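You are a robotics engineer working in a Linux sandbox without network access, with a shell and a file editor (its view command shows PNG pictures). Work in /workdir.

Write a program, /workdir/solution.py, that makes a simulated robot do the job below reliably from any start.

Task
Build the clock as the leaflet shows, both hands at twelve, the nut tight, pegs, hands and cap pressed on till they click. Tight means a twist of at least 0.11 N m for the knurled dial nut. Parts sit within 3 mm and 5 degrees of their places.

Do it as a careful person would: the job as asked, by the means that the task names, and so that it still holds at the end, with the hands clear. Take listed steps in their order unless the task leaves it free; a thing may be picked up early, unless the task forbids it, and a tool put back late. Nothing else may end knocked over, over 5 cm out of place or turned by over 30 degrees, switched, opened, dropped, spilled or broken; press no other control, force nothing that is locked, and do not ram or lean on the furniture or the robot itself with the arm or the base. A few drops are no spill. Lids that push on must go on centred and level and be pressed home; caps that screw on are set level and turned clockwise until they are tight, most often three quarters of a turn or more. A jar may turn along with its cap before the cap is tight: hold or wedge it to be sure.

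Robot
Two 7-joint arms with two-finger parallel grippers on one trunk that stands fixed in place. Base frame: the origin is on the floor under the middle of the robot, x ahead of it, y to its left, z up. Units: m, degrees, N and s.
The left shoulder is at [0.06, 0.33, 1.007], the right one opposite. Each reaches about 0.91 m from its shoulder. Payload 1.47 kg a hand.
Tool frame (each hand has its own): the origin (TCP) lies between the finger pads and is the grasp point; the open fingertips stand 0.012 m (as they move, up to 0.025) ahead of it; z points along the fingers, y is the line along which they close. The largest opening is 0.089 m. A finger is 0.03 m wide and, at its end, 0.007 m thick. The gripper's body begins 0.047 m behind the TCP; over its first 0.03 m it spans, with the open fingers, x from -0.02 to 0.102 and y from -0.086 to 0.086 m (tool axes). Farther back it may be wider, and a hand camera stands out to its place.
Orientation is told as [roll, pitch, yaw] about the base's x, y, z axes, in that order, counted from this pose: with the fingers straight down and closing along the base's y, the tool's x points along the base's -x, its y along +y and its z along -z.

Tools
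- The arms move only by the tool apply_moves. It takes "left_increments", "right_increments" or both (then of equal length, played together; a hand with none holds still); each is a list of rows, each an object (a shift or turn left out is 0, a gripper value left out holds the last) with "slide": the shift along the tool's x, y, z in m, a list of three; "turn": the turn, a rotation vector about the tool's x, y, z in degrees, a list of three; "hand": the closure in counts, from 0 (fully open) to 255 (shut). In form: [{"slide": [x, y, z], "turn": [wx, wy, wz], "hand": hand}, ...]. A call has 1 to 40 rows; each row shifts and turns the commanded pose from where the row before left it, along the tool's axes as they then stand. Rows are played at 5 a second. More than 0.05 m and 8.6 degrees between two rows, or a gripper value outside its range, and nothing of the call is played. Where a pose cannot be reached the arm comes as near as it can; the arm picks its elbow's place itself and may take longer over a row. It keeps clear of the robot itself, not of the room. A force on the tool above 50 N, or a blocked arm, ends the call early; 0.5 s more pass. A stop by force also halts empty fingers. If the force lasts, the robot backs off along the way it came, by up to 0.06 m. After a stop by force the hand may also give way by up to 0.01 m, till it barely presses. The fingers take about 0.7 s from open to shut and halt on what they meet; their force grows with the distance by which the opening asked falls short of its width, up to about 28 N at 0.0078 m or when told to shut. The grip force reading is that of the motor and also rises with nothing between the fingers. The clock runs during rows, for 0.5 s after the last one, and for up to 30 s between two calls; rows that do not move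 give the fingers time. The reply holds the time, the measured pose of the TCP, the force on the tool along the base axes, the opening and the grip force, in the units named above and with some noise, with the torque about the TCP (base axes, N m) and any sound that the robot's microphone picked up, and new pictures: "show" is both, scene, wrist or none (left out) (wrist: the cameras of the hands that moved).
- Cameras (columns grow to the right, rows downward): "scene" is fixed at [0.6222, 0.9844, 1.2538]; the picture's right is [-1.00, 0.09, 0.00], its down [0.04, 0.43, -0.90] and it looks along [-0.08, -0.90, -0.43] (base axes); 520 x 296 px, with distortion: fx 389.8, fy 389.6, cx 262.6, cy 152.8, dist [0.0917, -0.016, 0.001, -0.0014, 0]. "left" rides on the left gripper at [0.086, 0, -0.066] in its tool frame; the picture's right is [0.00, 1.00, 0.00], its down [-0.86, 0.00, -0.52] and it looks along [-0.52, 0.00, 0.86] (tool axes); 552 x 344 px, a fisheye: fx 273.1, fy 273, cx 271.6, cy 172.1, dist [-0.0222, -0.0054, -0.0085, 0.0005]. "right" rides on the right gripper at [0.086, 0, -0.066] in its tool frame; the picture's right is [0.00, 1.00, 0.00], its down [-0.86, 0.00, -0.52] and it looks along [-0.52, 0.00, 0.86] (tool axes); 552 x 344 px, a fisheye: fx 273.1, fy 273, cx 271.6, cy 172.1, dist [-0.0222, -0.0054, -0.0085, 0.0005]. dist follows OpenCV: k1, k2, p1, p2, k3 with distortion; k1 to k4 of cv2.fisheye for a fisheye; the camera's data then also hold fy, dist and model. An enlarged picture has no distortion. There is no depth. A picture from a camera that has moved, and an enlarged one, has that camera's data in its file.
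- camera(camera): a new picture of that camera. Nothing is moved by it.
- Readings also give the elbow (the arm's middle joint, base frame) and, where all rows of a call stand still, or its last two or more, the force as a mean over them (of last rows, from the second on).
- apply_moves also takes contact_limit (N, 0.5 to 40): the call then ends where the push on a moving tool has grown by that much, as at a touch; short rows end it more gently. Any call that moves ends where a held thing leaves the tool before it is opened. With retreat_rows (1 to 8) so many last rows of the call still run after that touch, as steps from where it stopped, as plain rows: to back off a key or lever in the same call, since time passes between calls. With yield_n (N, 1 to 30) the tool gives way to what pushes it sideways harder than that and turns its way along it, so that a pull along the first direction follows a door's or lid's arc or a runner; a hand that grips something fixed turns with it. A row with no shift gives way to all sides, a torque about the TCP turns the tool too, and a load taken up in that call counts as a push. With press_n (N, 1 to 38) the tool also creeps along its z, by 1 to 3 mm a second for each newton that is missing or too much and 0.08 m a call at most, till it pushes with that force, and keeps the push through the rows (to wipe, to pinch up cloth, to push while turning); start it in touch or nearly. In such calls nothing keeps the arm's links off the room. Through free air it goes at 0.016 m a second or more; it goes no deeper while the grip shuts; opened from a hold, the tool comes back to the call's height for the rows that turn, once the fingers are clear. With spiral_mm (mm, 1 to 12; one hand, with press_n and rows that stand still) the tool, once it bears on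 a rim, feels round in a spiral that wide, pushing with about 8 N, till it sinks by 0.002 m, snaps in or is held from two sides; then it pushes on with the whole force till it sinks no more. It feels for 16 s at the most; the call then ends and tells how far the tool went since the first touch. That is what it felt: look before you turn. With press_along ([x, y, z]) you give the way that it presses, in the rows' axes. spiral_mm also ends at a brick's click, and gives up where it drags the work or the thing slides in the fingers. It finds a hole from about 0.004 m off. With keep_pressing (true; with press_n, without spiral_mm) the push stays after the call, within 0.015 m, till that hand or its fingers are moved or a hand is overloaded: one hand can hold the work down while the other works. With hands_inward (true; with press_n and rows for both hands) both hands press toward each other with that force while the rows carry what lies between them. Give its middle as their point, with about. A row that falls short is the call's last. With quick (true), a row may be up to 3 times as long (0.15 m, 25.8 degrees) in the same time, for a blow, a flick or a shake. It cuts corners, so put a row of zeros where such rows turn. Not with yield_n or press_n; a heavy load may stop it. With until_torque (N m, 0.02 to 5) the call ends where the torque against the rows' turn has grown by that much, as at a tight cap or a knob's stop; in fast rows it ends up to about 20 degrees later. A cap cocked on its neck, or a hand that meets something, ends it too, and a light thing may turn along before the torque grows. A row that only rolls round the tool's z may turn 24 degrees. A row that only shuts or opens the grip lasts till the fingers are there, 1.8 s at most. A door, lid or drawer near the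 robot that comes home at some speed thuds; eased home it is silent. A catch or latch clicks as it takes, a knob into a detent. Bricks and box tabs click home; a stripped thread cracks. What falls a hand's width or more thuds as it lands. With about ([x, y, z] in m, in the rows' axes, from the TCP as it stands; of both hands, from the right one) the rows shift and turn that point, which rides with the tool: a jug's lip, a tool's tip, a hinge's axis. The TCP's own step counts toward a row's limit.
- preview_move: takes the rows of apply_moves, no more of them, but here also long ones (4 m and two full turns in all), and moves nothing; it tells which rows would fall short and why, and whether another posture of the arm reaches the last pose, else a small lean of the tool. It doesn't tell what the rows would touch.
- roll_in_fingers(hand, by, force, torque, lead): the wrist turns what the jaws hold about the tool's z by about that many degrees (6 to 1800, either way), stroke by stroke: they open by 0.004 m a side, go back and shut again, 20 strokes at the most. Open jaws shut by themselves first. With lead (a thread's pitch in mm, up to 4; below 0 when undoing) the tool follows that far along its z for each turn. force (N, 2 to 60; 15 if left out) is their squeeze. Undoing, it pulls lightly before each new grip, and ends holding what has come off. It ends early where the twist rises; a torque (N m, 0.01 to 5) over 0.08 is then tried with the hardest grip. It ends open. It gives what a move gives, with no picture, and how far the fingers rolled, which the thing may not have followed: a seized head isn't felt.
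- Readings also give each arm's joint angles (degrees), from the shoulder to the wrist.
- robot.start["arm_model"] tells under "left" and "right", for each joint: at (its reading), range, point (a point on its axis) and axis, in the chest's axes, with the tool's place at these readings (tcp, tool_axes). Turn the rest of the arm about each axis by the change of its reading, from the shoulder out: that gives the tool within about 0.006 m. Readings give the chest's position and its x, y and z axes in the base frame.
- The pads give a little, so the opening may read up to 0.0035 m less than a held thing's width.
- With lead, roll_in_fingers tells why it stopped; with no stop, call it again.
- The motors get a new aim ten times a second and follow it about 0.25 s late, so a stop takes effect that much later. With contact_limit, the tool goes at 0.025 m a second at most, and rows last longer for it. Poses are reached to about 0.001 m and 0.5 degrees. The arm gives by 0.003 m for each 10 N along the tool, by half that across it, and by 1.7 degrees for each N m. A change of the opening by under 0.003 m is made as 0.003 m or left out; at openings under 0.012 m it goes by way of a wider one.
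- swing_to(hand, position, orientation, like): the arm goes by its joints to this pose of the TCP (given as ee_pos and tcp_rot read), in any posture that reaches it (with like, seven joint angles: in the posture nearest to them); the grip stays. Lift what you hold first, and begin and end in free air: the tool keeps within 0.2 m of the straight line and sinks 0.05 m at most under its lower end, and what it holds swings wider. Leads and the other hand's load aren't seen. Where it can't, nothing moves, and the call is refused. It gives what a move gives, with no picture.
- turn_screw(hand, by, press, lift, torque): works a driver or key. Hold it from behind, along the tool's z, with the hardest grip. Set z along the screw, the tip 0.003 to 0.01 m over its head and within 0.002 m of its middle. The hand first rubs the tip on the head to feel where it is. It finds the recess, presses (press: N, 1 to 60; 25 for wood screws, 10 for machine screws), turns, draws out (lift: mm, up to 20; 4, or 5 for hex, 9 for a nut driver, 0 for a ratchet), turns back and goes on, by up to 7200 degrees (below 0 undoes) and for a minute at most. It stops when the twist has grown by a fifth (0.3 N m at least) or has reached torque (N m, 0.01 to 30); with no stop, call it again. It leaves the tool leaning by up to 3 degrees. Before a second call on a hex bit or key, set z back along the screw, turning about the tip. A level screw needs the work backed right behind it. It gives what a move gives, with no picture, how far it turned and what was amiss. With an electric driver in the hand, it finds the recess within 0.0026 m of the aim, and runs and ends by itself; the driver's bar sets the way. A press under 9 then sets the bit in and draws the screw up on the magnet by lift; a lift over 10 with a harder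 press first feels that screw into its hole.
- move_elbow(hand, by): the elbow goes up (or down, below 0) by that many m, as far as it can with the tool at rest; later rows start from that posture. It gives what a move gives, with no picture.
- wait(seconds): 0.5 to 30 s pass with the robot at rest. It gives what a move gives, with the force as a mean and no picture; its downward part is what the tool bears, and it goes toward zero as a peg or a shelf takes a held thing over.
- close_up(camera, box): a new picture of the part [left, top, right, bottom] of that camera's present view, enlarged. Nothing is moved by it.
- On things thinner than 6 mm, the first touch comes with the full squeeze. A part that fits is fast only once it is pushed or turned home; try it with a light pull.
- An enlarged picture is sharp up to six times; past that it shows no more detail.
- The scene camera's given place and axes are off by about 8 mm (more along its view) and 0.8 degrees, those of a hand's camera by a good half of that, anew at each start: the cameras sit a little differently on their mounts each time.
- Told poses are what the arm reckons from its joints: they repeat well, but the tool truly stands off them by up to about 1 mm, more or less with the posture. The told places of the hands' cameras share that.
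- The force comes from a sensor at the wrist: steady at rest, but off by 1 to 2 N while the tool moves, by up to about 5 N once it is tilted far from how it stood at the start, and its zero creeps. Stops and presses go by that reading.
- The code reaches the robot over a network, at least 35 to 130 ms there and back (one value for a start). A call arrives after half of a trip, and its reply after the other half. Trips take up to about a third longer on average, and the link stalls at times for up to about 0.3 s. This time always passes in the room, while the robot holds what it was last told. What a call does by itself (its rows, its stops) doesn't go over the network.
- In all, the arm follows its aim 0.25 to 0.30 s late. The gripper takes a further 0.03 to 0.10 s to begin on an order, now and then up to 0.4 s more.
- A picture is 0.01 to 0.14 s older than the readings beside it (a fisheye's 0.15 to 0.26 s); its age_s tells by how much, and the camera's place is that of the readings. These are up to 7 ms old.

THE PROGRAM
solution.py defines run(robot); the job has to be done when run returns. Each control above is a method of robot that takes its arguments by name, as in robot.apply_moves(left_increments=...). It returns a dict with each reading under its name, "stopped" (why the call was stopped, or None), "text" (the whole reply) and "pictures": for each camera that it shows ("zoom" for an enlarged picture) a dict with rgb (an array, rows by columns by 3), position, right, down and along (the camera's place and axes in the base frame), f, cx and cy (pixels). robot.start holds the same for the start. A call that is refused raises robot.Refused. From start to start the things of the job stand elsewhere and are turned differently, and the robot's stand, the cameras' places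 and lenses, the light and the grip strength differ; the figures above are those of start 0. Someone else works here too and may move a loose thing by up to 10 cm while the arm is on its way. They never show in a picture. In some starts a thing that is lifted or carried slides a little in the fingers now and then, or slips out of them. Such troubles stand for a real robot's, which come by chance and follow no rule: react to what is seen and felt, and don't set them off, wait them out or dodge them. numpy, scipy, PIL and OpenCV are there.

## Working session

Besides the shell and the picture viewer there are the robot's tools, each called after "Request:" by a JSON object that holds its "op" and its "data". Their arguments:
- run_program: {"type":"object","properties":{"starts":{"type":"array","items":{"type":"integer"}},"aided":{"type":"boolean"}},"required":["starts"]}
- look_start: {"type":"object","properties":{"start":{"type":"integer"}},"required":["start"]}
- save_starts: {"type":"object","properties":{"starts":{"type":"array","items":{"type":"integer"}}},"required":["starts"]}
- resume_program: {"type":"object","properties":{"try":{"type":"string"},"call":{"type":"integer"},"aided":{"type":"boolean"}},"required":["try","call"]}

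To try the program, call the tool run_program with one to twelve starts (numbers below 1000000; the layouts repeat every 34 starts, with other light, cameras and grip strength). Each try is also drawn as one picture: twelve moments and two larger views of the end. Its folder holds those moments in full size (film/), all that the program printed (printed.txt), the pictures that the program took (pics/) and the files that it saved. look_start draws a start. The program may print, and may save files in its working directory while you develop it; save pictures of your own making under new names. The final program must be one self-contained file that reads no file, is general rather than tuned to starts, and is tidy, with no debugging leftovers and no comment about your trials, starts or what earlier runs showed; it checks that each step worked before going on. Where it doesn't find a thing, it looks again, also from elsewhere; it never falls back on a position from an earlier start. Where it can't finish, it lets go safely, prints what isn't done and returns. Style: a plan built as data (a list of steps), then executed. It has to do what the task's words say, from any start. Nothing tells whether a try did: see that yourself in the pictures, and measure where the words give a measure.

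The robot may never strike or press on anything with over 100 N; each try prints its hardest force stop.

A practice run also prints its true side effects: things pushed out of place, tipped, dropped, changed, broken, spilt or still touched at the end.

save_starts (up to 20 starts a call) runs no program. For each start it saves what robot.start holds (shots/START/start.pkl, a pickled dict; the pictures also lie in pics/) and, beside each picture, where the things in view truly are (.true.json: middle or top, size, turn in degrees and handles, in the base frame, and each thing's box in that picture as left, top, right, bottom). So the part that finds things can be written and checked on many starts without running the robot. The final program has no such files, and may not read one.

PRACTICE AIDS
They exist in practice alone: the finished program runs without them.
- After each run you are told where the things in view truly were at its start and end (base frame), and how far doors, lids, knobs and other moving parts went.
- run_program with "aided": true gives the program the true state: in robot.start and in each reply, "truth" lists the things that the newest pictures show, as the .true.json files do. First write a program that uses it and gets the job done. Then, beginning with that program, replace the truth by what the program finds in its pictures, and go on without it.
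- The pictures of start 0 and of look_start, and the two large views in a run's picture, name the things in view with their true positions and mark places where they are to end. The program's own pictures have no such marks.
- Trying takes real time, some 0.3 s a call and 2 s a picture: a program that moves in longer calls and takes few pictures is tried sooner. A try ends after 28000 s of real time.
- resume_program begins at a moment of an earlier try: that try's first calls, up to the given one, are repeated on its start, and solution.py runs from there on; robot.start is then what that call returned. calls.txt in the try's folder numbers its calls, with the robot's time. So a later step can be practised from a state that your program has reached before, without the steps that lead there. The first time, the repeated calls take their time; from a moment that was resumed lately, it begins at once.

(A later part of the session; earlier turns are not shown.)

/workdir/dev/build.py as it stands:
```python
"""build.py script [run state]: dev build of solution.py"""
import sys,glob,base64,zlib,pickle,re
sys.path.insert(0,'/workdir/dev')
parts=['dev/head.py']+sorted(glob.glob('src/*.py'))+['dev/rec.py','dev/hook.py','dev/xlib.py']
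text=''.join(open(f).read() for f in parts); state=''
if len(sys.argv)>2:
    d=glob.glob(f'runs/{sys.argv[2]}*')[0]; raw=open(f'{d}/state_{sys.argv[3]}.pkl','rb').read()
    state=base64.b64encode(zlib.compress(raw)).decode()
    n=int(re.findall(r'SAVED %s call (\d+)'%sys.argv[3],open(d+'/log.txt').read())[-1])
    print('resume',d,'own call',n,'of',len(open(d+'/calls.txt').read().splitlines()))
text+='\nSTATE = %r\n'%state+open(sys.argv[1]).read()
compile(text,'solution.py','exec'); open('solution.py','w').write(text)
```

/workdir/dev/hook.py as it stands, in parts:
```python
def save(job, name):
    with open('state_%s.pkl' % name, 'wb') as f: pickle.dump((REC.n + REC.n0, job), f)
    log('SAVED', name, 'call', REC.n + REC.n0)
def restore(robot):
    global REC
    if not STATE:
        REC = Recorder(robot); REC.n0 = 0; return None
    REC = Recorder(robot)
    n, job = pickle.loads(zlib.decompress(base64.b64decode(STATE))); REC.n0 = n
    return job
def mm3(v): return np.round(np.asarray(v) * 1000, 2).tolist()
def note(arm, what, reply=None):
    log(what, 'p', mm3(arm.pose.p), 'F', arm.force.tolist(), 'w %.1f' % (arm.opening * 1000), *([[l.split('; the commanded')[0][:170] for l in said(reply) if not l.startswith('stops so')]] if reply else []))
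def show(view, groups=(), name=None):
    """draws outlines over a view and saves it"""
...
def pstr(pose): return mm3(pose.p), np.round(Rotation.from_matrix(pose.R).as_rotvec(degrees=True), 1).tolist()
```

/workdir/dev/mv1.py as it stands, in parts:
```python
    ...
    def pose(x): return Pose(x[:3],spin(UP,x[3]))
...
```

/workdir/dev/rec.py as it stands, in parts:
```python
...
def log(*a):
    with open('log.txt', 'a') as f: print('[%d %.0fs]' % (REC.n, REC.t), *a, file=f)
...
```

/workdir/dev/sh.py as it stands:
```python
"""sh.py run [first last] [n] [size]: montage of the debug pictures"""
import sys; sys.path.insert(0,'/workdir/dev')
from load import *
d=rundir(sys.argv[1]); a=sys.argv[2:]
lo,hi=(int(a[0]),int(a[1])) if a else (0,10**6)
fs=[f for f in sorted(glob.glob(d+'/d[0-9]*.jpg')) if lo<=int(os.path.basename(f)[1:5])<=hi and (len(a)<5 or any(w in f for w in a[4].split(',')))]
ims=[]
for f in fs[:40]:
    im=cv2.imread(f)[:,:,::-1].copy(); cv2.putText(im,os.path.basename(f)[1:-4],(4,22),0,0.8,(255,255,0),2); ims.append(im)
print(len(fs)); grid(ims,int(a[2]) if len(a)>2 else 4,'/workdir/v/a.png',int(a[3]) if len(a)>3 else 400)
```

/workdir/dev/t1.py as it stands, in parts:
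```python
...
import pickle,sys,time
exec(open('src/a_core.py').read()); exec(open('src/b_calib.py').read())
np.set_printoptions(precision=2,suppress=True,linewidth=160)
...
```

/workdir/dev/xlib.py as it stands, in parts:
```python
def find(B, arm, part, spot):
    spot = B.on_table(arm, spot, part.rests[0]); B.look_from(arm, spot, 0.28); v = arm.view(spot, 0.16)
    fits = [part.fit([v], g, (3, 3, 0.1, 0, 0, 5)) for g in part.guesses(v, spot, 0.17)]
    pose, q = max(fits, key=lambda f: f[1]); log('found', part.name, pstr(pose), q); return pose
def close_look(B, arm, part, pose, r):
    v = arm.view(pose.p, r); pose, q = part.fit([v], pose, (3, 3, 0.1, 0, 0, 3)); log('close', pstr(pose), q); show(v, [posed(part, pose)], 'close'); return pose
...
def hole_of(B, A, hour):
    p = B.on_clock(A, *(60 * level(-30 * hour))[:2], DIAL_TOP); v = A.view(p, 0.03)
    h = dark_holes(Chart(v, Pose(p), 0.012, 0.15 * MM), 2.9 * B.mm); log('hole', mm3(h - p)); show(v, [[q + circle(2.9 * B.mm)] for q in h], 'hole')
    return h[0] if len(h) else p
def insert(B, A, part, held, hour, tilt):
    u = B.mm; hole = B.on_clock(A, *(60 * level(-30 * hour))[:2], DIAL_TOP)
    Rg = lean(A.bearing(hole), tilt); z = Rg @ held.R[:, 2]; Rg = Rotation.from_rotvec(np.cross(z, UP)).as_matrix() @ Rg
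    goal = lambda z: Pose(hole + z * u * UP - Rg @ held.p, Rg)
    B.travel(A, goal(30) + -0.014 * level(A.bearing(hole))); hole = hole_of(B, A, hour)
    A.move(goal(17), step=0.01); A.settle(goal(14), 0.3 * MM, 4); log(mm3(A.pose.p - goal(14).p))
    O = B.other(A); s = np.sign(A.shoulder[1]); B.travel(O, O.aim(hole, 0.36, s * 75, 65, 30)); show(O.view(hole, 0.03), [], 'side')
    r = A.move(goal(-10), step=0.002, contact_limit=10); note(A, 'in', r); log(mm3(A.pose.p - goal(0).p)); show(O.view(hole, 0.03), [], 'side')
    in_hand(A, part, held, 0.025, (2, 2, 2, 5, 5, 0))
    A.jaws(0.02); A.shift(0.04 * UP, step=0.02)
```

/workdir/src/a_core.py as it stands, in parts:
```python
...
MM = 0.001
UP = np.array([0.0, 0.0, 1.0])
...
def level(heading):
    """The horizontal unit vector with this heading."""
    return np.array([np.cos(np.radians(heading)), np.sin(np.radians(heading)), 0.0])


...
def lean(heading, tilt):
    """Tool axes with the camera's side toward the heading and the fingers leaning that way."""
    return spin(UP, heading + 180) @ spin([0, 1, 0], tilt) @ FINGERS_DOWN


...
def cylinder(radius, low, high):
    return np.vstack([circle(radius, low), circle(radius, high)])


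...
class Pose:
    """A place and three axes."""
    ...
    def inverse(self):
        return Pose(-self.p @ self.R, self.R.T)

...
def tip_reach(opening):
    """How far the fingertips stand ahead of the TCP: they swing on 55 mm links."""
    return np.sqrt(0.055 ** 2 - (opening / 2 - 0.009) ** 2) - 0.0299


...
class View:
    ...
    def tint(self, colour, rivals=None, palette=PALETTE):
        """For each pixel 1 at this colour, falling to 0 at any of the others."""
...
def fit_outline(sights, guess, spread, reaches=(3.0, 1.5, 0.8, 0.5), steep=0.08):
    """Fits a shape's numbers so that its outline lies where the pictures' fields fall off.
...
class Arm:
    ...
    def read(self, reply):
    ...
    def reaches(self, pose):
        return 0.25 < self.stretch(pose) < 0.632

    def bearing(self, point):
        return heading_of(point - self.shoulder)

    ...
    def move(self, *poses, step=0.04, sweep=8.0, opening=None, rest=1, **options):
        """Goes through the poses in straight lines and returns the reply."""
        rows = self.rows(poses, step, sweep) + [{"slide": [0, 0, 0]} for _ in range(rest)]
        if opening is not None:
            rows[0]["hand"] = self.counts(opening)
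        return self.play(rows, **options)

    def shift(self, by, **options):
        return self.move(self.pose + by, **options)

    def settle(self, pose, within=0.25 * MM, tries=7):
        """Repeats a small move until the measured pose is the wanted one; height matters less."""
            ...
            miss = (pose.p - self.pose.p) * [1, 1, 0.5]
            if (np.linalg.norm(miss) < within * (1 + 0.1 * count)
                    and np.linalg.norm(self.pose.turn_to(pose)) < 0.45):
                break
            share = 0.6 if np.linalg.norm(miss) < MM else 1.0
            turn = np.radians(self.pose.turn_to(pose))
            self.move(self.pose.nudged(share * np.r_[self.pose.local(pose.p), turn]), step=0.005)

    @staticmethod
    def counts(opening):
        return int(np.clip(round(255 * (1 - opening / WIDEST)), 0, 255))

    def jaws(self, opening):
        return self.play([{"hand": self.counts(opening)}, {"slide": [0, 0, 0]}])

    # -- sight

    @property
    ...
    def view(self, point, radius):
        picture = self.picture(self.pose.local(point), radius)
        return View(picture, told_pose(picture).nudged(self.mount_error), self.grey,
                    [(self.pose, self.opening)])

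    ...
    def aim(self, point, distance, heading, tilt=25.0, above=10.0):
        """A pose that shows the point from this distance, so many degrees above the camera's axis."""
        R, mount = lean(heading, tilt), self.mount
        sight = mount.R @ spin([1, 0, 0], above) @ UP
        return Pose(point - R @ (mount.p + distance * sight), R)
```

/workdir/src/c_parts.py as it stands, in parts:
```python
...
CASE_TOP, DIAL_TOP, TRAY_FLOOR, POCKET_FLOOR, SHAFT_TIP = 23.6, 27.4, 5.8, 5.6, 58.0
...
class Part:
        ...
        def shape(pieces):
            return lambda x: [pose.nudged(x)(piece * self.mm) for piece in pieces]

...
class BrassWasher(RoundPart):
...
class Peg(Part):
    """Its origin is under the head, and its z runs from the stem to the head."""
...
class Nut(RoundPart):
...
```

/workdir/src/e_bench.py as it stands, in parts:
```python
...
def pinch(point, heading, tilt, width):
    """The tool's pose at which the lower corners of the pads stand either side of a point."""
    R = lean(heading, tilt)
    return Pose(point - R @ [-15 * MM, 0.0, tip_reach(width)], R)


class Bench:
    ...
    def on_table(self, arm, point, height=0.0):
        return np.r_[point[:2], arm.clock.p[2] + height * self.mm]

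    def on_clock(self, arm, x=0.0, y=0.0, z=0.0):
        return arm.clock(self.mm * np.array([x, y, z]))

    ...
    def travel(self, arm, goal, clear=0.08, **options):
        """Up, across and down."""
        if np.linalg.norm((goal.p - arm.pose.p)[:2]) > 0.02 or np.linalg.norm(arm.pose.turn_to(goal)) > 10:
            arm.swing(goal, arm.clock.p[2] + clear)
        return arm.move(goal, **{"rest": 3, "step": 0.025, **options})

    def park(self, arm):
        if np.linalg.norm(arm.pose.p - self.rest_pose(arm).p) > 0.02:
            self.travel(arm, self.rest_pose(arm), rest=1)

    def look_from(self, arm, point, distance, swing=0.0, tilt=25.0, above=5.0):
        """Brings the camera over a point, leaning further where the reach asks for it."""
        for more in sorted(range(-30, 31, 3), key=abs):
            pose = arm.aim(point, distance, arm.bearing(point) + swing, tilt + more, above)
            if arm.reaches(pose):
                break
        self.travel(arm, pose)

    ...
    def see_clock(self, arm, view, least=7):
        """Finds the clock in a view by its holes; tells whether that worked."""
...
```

```bash
cd /workdir && python - <<'E'
s=open('src/a_core.py').read()
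s=s.replace('''    @staticmethod
    def counts(''','''    def give(self, load):
        """How far the aim must lie beyond the tool for it to push straight down with this load (N)."""
        return -load * MM * (UP + 0.44 * level(self.bearing(self.pose.p)))

    def press(self, most, travel, point):
        """Pushes down in steps until something snaps, keeping a point of the tool from wandering."""
        start, spot, idle = self.pose.p, self.pose(point), self.force
        pushed, snapped = np.zeros(3), False
        for _ in range(20):
            load, moved = (self.force - idle)[2], self.pose(point) - spot
            log('   press', np.round(self.force - idle, 1), mm3(moved), snapped)
            if snapped or load > most or -moved[2] > travel or np.linalg.norm(moved[:2]) > 3 * MM:
                break
            step = self.give(3.5) - 0.7 * moved * [1, 1, 0]
            snapped, pushed = "snap" in self.shift(step, step=1.5 * MM)["text"], pushed + step
        self.shift(self.pose.p - start - pushed, step=6 * MM)
        return snapped

    @staticmethod
    def counts(''')
open('src/a_core.py','w').write(s)
s=open('dev/xlib.py').read()
s=s[:s.index("def insert(")]+'''def insert(B, A, part, held, hour, tilt, grip=False):
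    u = B.mm; hole = B.on_clock(A, *(60 * level(-30 * hour))[:2], DIAL_TOP)
    Rg = lean(A.bearing(hole), tilt)
    goal = lambda z: Pose(hole + z * u * UP - Rg @ held.p, Rg)
    B.travel(A, goal(30) + -0.014 * level(A.bearing(hole))); hole = hole_of(B, A, hour)
    A.move(goal(17), step=0.01); A.settle(goal(14), 0.3 * MM, 4)
    r = A.move(goal(4), step=0.0015, contact_limit=2); note(A, 'in', r); log(mm3(A.pose.p - goal(0).p))
    if grip: done = A.press(25, 0.011, held.p)
    A.jaws(0.02); A.move(goal(25), step=0.02)
    if grip and done: return
    for tilt in range(0, 40, 2):
        goal = lambda z: pinch(hole + (9.5 + z) * u * UP - (0.008 if tilt == 0 else 0) * level(A.bearing(hole)), A.bearing(hole), tilt, 0)
        if A.reaches(goal(-25)): break
    A.jaws(0); A.move(goal(12), step=0.01); A.settle(goal(11), 0.4 * MM, 3); r = A.move(goal(0), step=0.0015, contact_limit=2); note(A, 'touch %d' % tilt, r); log(mm3(A.pose.p - goal(0).p))
    A.press(35, 0.011, [-0.015, 0, tip_reach(0)]); note(A, 'off'); log(mm3(A.pose.p - goal(0).p)); A.move(goal(25), step=0.02); log(mm3(A.pose.p - goal(25).p))
def sleeve(B, A, guess):
    u = B.mm; v = A.view(B.on_table(A, guess, 45), 0.02); shape = lambda x: [B.on_table(A, guess + [x[0], x[1], 0]) + u * cylinder(2.7, 36, 45), B.on_table(A, guess + [x[0], x[1], 0]) + u * cylinder(1.6, 45, 58.5)]
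    x, q = fit_outline([(v, v.tint('grey', ['yellow']), shape)], [0, 0], [2 * MM, 2 * MM], reaches=(2, 1, 0.5, 0.4)); log('sleeve', mm3(x), q); show(v, [shape(x)], 'sleeve')
    return guess + [x[0], x[1], 0]
def pick_round(B, A, part, pose, tilt, low, back=0.0):
    u = B.mm; h = A.bearing(pose.p)
    grasp = lambda pose: pinch(pose.p + low * UP - back * level(h), h, tilt, 2 * part.radius * u)
    B.travel(A, grasp(pose) + 0.03 * UP, opening=2 * part.radius * u + 0.009); pose = close_look(B, A, part, pose, 0.025)
    r = A.move(grasp(pose) + 0.012 * UP, grasp(pose), step=0.004, contact_limit=4); note(A, 'down', r)
    r = A.jaws(0); held = A.pose.inverse() @ pose; assert A.opening > 0.005
    A.shift(0.016 * UP, step=0.004); A.shift(0.04 * UP, step=0.015, rest=3)
    held.p[1] = 0
    return held
'''
open('dev/xlib.py','w').write(s)
E
cat > dev/x11.py <<'E'
def run(robot):
    B = restore(robot); L, R = B.left, B.right; u = B.mm; B.face = DIAL_TOP
    B.park(L); B.park(R)
    for col, xy, hour, grip in (('orange', [0.621, -0.28], 0, False), ('orange', [0.562, -0.232], 3, False), ('teal', [0.567, -0.335], 2, True), ('teal', [0.675, -0.227], 10, False)):
        part = Peg(u, col); part.pieces = [part.head]; part.radius = 6
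        held = pick_round(B, R, part, Pose(B.on_table(R, xy, 20)), 25, 2 * MM, 2.5 * MM)
        insert(B, R, part, held, hour, 25, grip)
    B.park(R); save(B, 'pegs')
    for A, part, spot, low, z in ((L, BrassWasher(u), [0.54, 0.40], -3 * MM, 32), (R, Nut(u), [0.754, -0.393], 1.2 * MM, 30)):
        A.jaws(0.03); B.look_from(A, B.on_clock(A, z=27), 0.28, above=12); log(B.see_clock(A, A.view(B.on_clock(A, z=27), 0.12), 6), pstr(A.clock))
        held = pick_round(B, A, part, find(B, A, part, spot), 35, low); shaft = B.on_clock(A); h = A.bearing(shaft)
        goal = lambda z: Pose(B.on_table(A, shaft, z) - lean(h, 35) @ held.p, lean(h, 35))
        B.travel(A, goal(66) + -0.018 * level(h), clear=0.09); shaft = sleeve(B, A, shaft); A.move(goal(63), step=0.01)
        r = A.move(goal(60), goal(48), step=0.004, contact_limit=3); note(A, 'pin', r); A.settle(goal(47), 0.4 * MM, 3)
        r = A.move(goal(z), step=0.0015, contact_limit=2); note(A, 'thread', r); log(mm3(A.pose.p - goal(z).p))
        if A is L: A.jaws(0.03); A.shift(0.05 * UP); B.park(A)
    B.travel(L, L.aim(B.on_clock(L, z=27), 0.36, -75, 65, 30)); side = lambda: show(L.view(B.on_clock(L, z=42), 0.03), [], 'side'); side()
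    R.jaws(0.03); R.shift(0.04 * UP, step=0.02); side(); B.shaft = shaft; save(B, 'nuton')
E
python dev/build.py dev/x11.py 021 dial
```

```text
resume runs/021_start11 own call 142 of 142
```

Request:
{"op": "resume_program", "data": {"try": "021_start11", "call": 142}}

```text
start 11: the program ran to its end; ended at 457 s after 194 calls; force stops 0; side effects: none; picture: runs/028_start11/film.png
truly, at the start (base frame, m): clock case middle [0.701, 0.008, 0.754], turned -87.0 degrees; clock movement middle [0.563, 0.239, 0.771], turned -85.0 degrees; printed clock dial middle [0.704, 0.333, 0.781], turned -85.0 degrees; rubber washer middle [0.544, 0.331, 0.753], turned -85.0 degrees; brass washer middle [0.538, 0.407, 0.753], turned -85.0 degrees; teal hour peg middle [0.541, -0.273, 0.75], turned 146.0 degrees; teal hour peg middle [0.567, -0.334, 0.757], turned -87.0 degrees; orange hour peg middle [0.621, -0.28, 0.757], turned -87.0 degrees; teal hour peg middle [0.599, -0.121, 0.743], turned 114.0 degrees; teal hour peg middle [0.488, -0.191, 0.743], turned 68.0 degrees; orange hour peg middle [0.651, -0.156, 0.75], turned 35.0 degrees; teal hour peg middle [0.616, -0.215, 0.75], turned 15.0 degrees; teal hour peg middle [0.604, -0.336, 0.75], turned -100.0 degrees; orange hour peg middle [0.727, -0.344, 0.75], turned 14.0 degrees; teal hour peg middle [0.675, -0.226, 0.757], turned -87.0 degrees; teal hour peg middle [0.654, -0.296, 0.75], turned -2.0 degrees
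truly, at the end (base frame, m): clock case middle [0.7, 0.008, 0.754], turned -88.0 degrees; clock movement middle [0.686, 0.008, 0.772], turned -88.0 degrees; printed clock dial middle [0.679, 0.007, 0.764], turned -88.0 degrees; brass washer middle [0.679, 0.007, 0.767], turned -127.0 degrees; teal hour peg middle [0.541, -0.275, 0.75], turned -92.0 degrees; teal hour peg middle [0.715, -0.049, 0.765], turned -63.0 degrees; orange hour peg middle [0.746, 0.01, 0.765], turned -67.0 degrees; teal hour peg middle [0.599, -0.121, 0.743], turned 114.0 degrees; teal hour peg middle [0.488, -0.191, 0.743], turned 68.0 degrees; orange hour peg middle [0.651, -0.156, 0.75], turned 93.0 degrees; teal hour peg middle [0.617, -0.214, 0.75], turned 63.0 degrees; teal hour peg middle [0.604, -0.336, 0.75], turned 151.0 degrees; orange hour peg middle [0.726, -0.345, 0.75], turned -118.0 degrees; teal hour peg middle [0.711, 0.065, 0.765], turned -66.0 degrees; teal hour peg middle [0.653, -0.298, 0.75], turned -137.0 degrees; orange hour peg middle [0.683, -0.059, 0.765], turned -77.0 degrees
```

```bash
cd /workdir && cat runs/028_start11/log.txt | grep -v "close\|down p" | sed 's/stopped in row/STOP/; s/: the force on the tool changed by as much as was asked//' | cut -c1-130; python dev/sh.py 028 0 999 4 400 sleeve,side
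```

```text
[15 218s] hole [[1.07, 0.0, 0.0]]
[21 224s] in p [748.2, 11.6, 808.8] F [0.0, -0.3, -0.7] w 13.3 ['STOP 5 (right hand)']
[21 224s] [0.3, -0.11, 10.92]
[29 233s] touch 18 p [753.3, 14.7, 815.4] F [-0.2, -0.5, 0.1] w 0.0 ['STOP 4 (right hand)']
[29 233s] [0.29, 0.45, 10.15]
[29 233s]    press [0. 0. 0.] [0.0, 0.0, 0.0] False
[30 234s]    press [-0.1  0.7  2.6] [-1.53, -0.62, -0.42] False
[31 236s]    press [-0.4  0.8  4.4] [-1.59, -0.4, -1.43] False
[32 237s]    press [-0.6  0.6  5.8] [-1.15, -0.37, -4.25] False
[33 238s]    press [-0.8  0.6  8.1] [-1.69, -0.09, -4.75] False
[34 240s]    press [-0.8  0.6 10.4] [-1.67, -0.43, -5.76] False
[35 241s]    press [-0.8  1.2 13.3] [-1.28, -0.58, -6.98] False
[36 243s]    press [-0.3  0.8 14.9] [-0.59, -0.44, -7.6] False
[37 244s]    press [-0.7  1.6 14.9] [-2.05, -0.32, -10.81] True
[38 245s] off p [750.0, 13.2, 804.9] F [-0.2, 0.1, 0.4] w 0.0
[38 245s] [-3.01, -1.05, -0.35]
[39 246s] [0.19, -0.25, 0.42]
[51 264s] hole [[0.79, -0.58, 0.0]]
[57 271s] in p [684.1, -57.7, 810.3] F [0.1, -0.3, 0.0] w 13.3 ['STOP 4 (right hand)']
[57 271s] [-0.62, 0.14, 11.61]
[64 279s] touch 0 p [691.8, -54.6, 811.6] F [-0.1, 0.1, 0.3] w 0.0 ['STOP 4 (right hand)']
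[64 279s] [1.03, 0.6, 9.79]
[64 279s]    press [0. 0. 0.] [0.0, 0.0, 0.0] False
[65 280s]    press [ 0.6 -0.2  2.7] [-2.1, -1.01, -0.35] False
[66 282s]    press [0.3 0.3 4.9] [-0.74, -0.55, -1.05] False
[67 283s]    press [1.1 0.3 6.1] [-1.27, -0.41, -3.9] False
[68 284s]    press [1.1 0.5 8.8] [-0.69, 0.02, -5.06] False
[69 286s]    press [ 1.8  1.1 12.1] [-0.81, -0.34, -5.81] False
[70 287s]    press [ 3.2  1.7 10.7] [-0.57, -0.43, -10.13] True
[71 288s] off p [689.7, -55.5, 801.7] F [-0.1, -0.4, 0.1] w 0.0
[71 288s] [-1.07, -0.3, -0.11]
[72 290s] [0.33, 0.6, 0.16]
[84 308s] hole [[0.62, -0.38, 0.0]]
[89 313s] in p [716.8, -47.2, 808.9] F [0.3, 0.0, -0.3] w 13.3 ['STOP 5 (right hand)']
[89 313s] [0.03, 0.13, 11.21]
[89 313s]    press [0. 0. 0.] [0.0, 0.0, 0.0] False
[90 315s]    press [1.5 0.7 3.3] [-0.32, -0.06, -0.8] False
[91 316s]    press [2.  1.  5.3] [-0.47, -0.39, -1.8] False
[92 317s]    press [1.8 1.6 5.5] [-1.04, -0.73, -5.0] False
[93 319s]    press [-0.2 -0.1  9.4] [-1.12, -0.67, -5.5] False
[94 320s]    press [ 0.6  0.3 12.2] [-1.28, -0.51, -6.0] False
[95 322s]    press [-1.3 -0.6 15.6] [-1.48, -0.31, -6.9] False
[96 323s]    press [ 0.9  1.  14.2] [-0.88, -0.47, -11.1] True
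[111 345s] hole [[1.56, -0.91, 0.0]]
[117 352s] in p [711.8, 65.9, 809.4] F [0.1, -0.1, -0.4] w 13.3 ['STOP 5 (right hand)']
[117 352s] [-0.27, 0.35, 11.31]
[125 361s] touch 16 p [718.7, 69.5, 814.7] F [0.0, -0.5, 0.2] w 0.0 ['STOP 4 (right hand)']
[125 361s] [0.14, 0.01, 9.7]
[125 361s]    press [0. 0. 0.] [0.0, 0.0, 0.0] False
[126 362s]    press [-0.1  0.1  2.7] [-0.99, -1.15, -0.45] False
[127 364s]    press [ 0.3 -0.2  3.6] [-1.69, -0.85, -3.35] False
[128 365s]    press [0.4 0.3 5.8] [-1.11, -0.5, -4.27] False
[129 366s]    press [0.3 0.5 8.3] [-0.43, -0.45, -5.1] False
[130 368s]    press [ 0.6  0.  10.6] [-0.75, -0.2, -5.63] False
[131 369s]    press [ 0.6  0.5 12.5] [-0.66, -0.55, -6.55] False
[132 370s]    press [ 1.6  0.9 12.1] [-1.42, -0.93, -10.17] True
[133 372s] off p [716.9, 68.1, 804.8] F [0.1, -0.2, 0.8] w 0.0
[133 372s] [-1.66, -1.39, -0.2]
[134 373s] [0.24, 0.31, 0.67]
[137 379s] SAVED pegs call 279
[141 383s] True ([681.26, 6.98, 737.3], [0.0, 0.0, 2.2])
[144 388s] found brass washer ([538.5, 407.73, 753.15], [0.0, 0.0, -0.1]) 1.0
[155 402s] sleeve [-0.23, 0.36] 0.7154471544715447
[157 406s] pin p [679.7, 8.1, 816.6] F [0.7, 0.0, 0.2] w 22.3 []
[159 409s] thread p [679.3, 7.5, 799.1] F [0.3, -0.2, -0.1] w 22.3 []
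[159 409s] [-0.49, -0.47, -0.11]
[168 422s] True ([681.09, 7.61, 737.11], [0.0, 0.0, 2.3])
[171 425s] found nut ([754.88, -391.93, 743.45], [0.0, 0.0, 0.0]) 1.0
[182 440s] sleeve [-1.03, 0.75] 0.7657657657657657
[184 443s] pin p [678.6, 7.3, 820.0] F [0.5, -0.8, -0.3] w 20.5 []
[188 449s] thread p [677.9, 7.3, 802.7] F [0.4, -0.5, 0.0] w 20.5 ['STOP 12 (right hand)']
[188 449s] [-0.65, -0.23, 2.53]
[194 457s] SAVED nuton call 336
4
```

```bash
cd /workdir && ls && ls src dev runs 2>/dev/null | head -100 && wc -l src/*.py dev/*.py
```

```text
dev
pics
runs
shots
solution.py
src
start0
v
dev:
_cal.py
base.py
build.py
cal1.py
cal2.pkl
cal2.py
cal3.py
cal4.pkl
cal4.py
col1.py
col2.py
dim1.py
dim2.py
e1.py
e2.py
e3.py
e4.py
e5.py
f1.py
grid.py
head.py
hook.py
kin.py
load.py
mont.py
mv.py
mv1.py
pos1.py
rec.py
s1.py
s2.py
s3.py
sh.py
show1.py
show2.py
show3.py
show4.py
show5.py
sz.py
t1.py
t2.py
truth.py
x1.py
x10.py
x11.py
x2.py
x3.py
x4.py
x5.py
x6.py
x7.py
x8.py
x9.py
xlib.py

runs:
002_start1
003_start1
004_start1
005_start9
007_start9
008_start0
008_start10
008_start13
008_start2
008_start4
008_start6
008_start7
008_start8
009_start3
010_start3
011_start0
012_start10
012_start11
012_start12
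012_start14
012_start3
012_start5
012_start6
012_start8
013_start11
014_start11
015_start11
016_start11
017_start11
018_start11
019_start11
020_start11
021_start11
022_start11
023_start11
024_start11
025_start11
026_start11
027_start11
028_start11

src:
a_core.py
   536 src/a_core.py
   159 src/b_calib.py
   156 src/c_parts.py
   100 src/e_bench.py
     2 dev/_cal.py
    48 dev/base.py
    12 dev/build.py
    29 dev/cal1.py
    67 dev/cal2.py
    20 dev/cal3.py
    93 dev/cal4.py
    15 dev/col1.py
    20 dev/col2.py
    31 dev/dim1.py
    19 dev/dim2.py
     9 dev/e1.py
    20 dev/e2.py
    19 dev/e3.py
    26 dev/e4.py
    36 dev/e5.py
    20 dev/f1.py
    12 dev/grid.py
     7 dev/head.py
    26 dev/hook.py
    51 dev/kin.py
    64 dev/load.py
    13 dev/mont.py
    14 dev/mv.py
    19 dev/mv1.py
     8 dev/pos1.py
    35 dev/rec.py
    35 dev/s1.py
    40 dev/s2.py
    25 dev/s3.py
    10 dev/sh.py
     6 dev/show1.py
     5 dev/show2.py
     9 dev/show3.py
     9 dev/show4.py
     6 dev/show5.py
    18 dev/sz.py
    23 dev/t1.py
    12 dev/t2.py
    12 dev/truth.py
    12 dev/x1.py
    16 dev/x10.py
    18 dev/x11.py
    51 dev/x2.py
    24 dev/x3.py
    16 dev/x4.py
    29 dev/x5.py
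    29 dev/x6.py
    30 dev/x7.py
    26 dev/x8.py
    54 dev/x9.py
    67 dev/xlib.py
  2268 total
```

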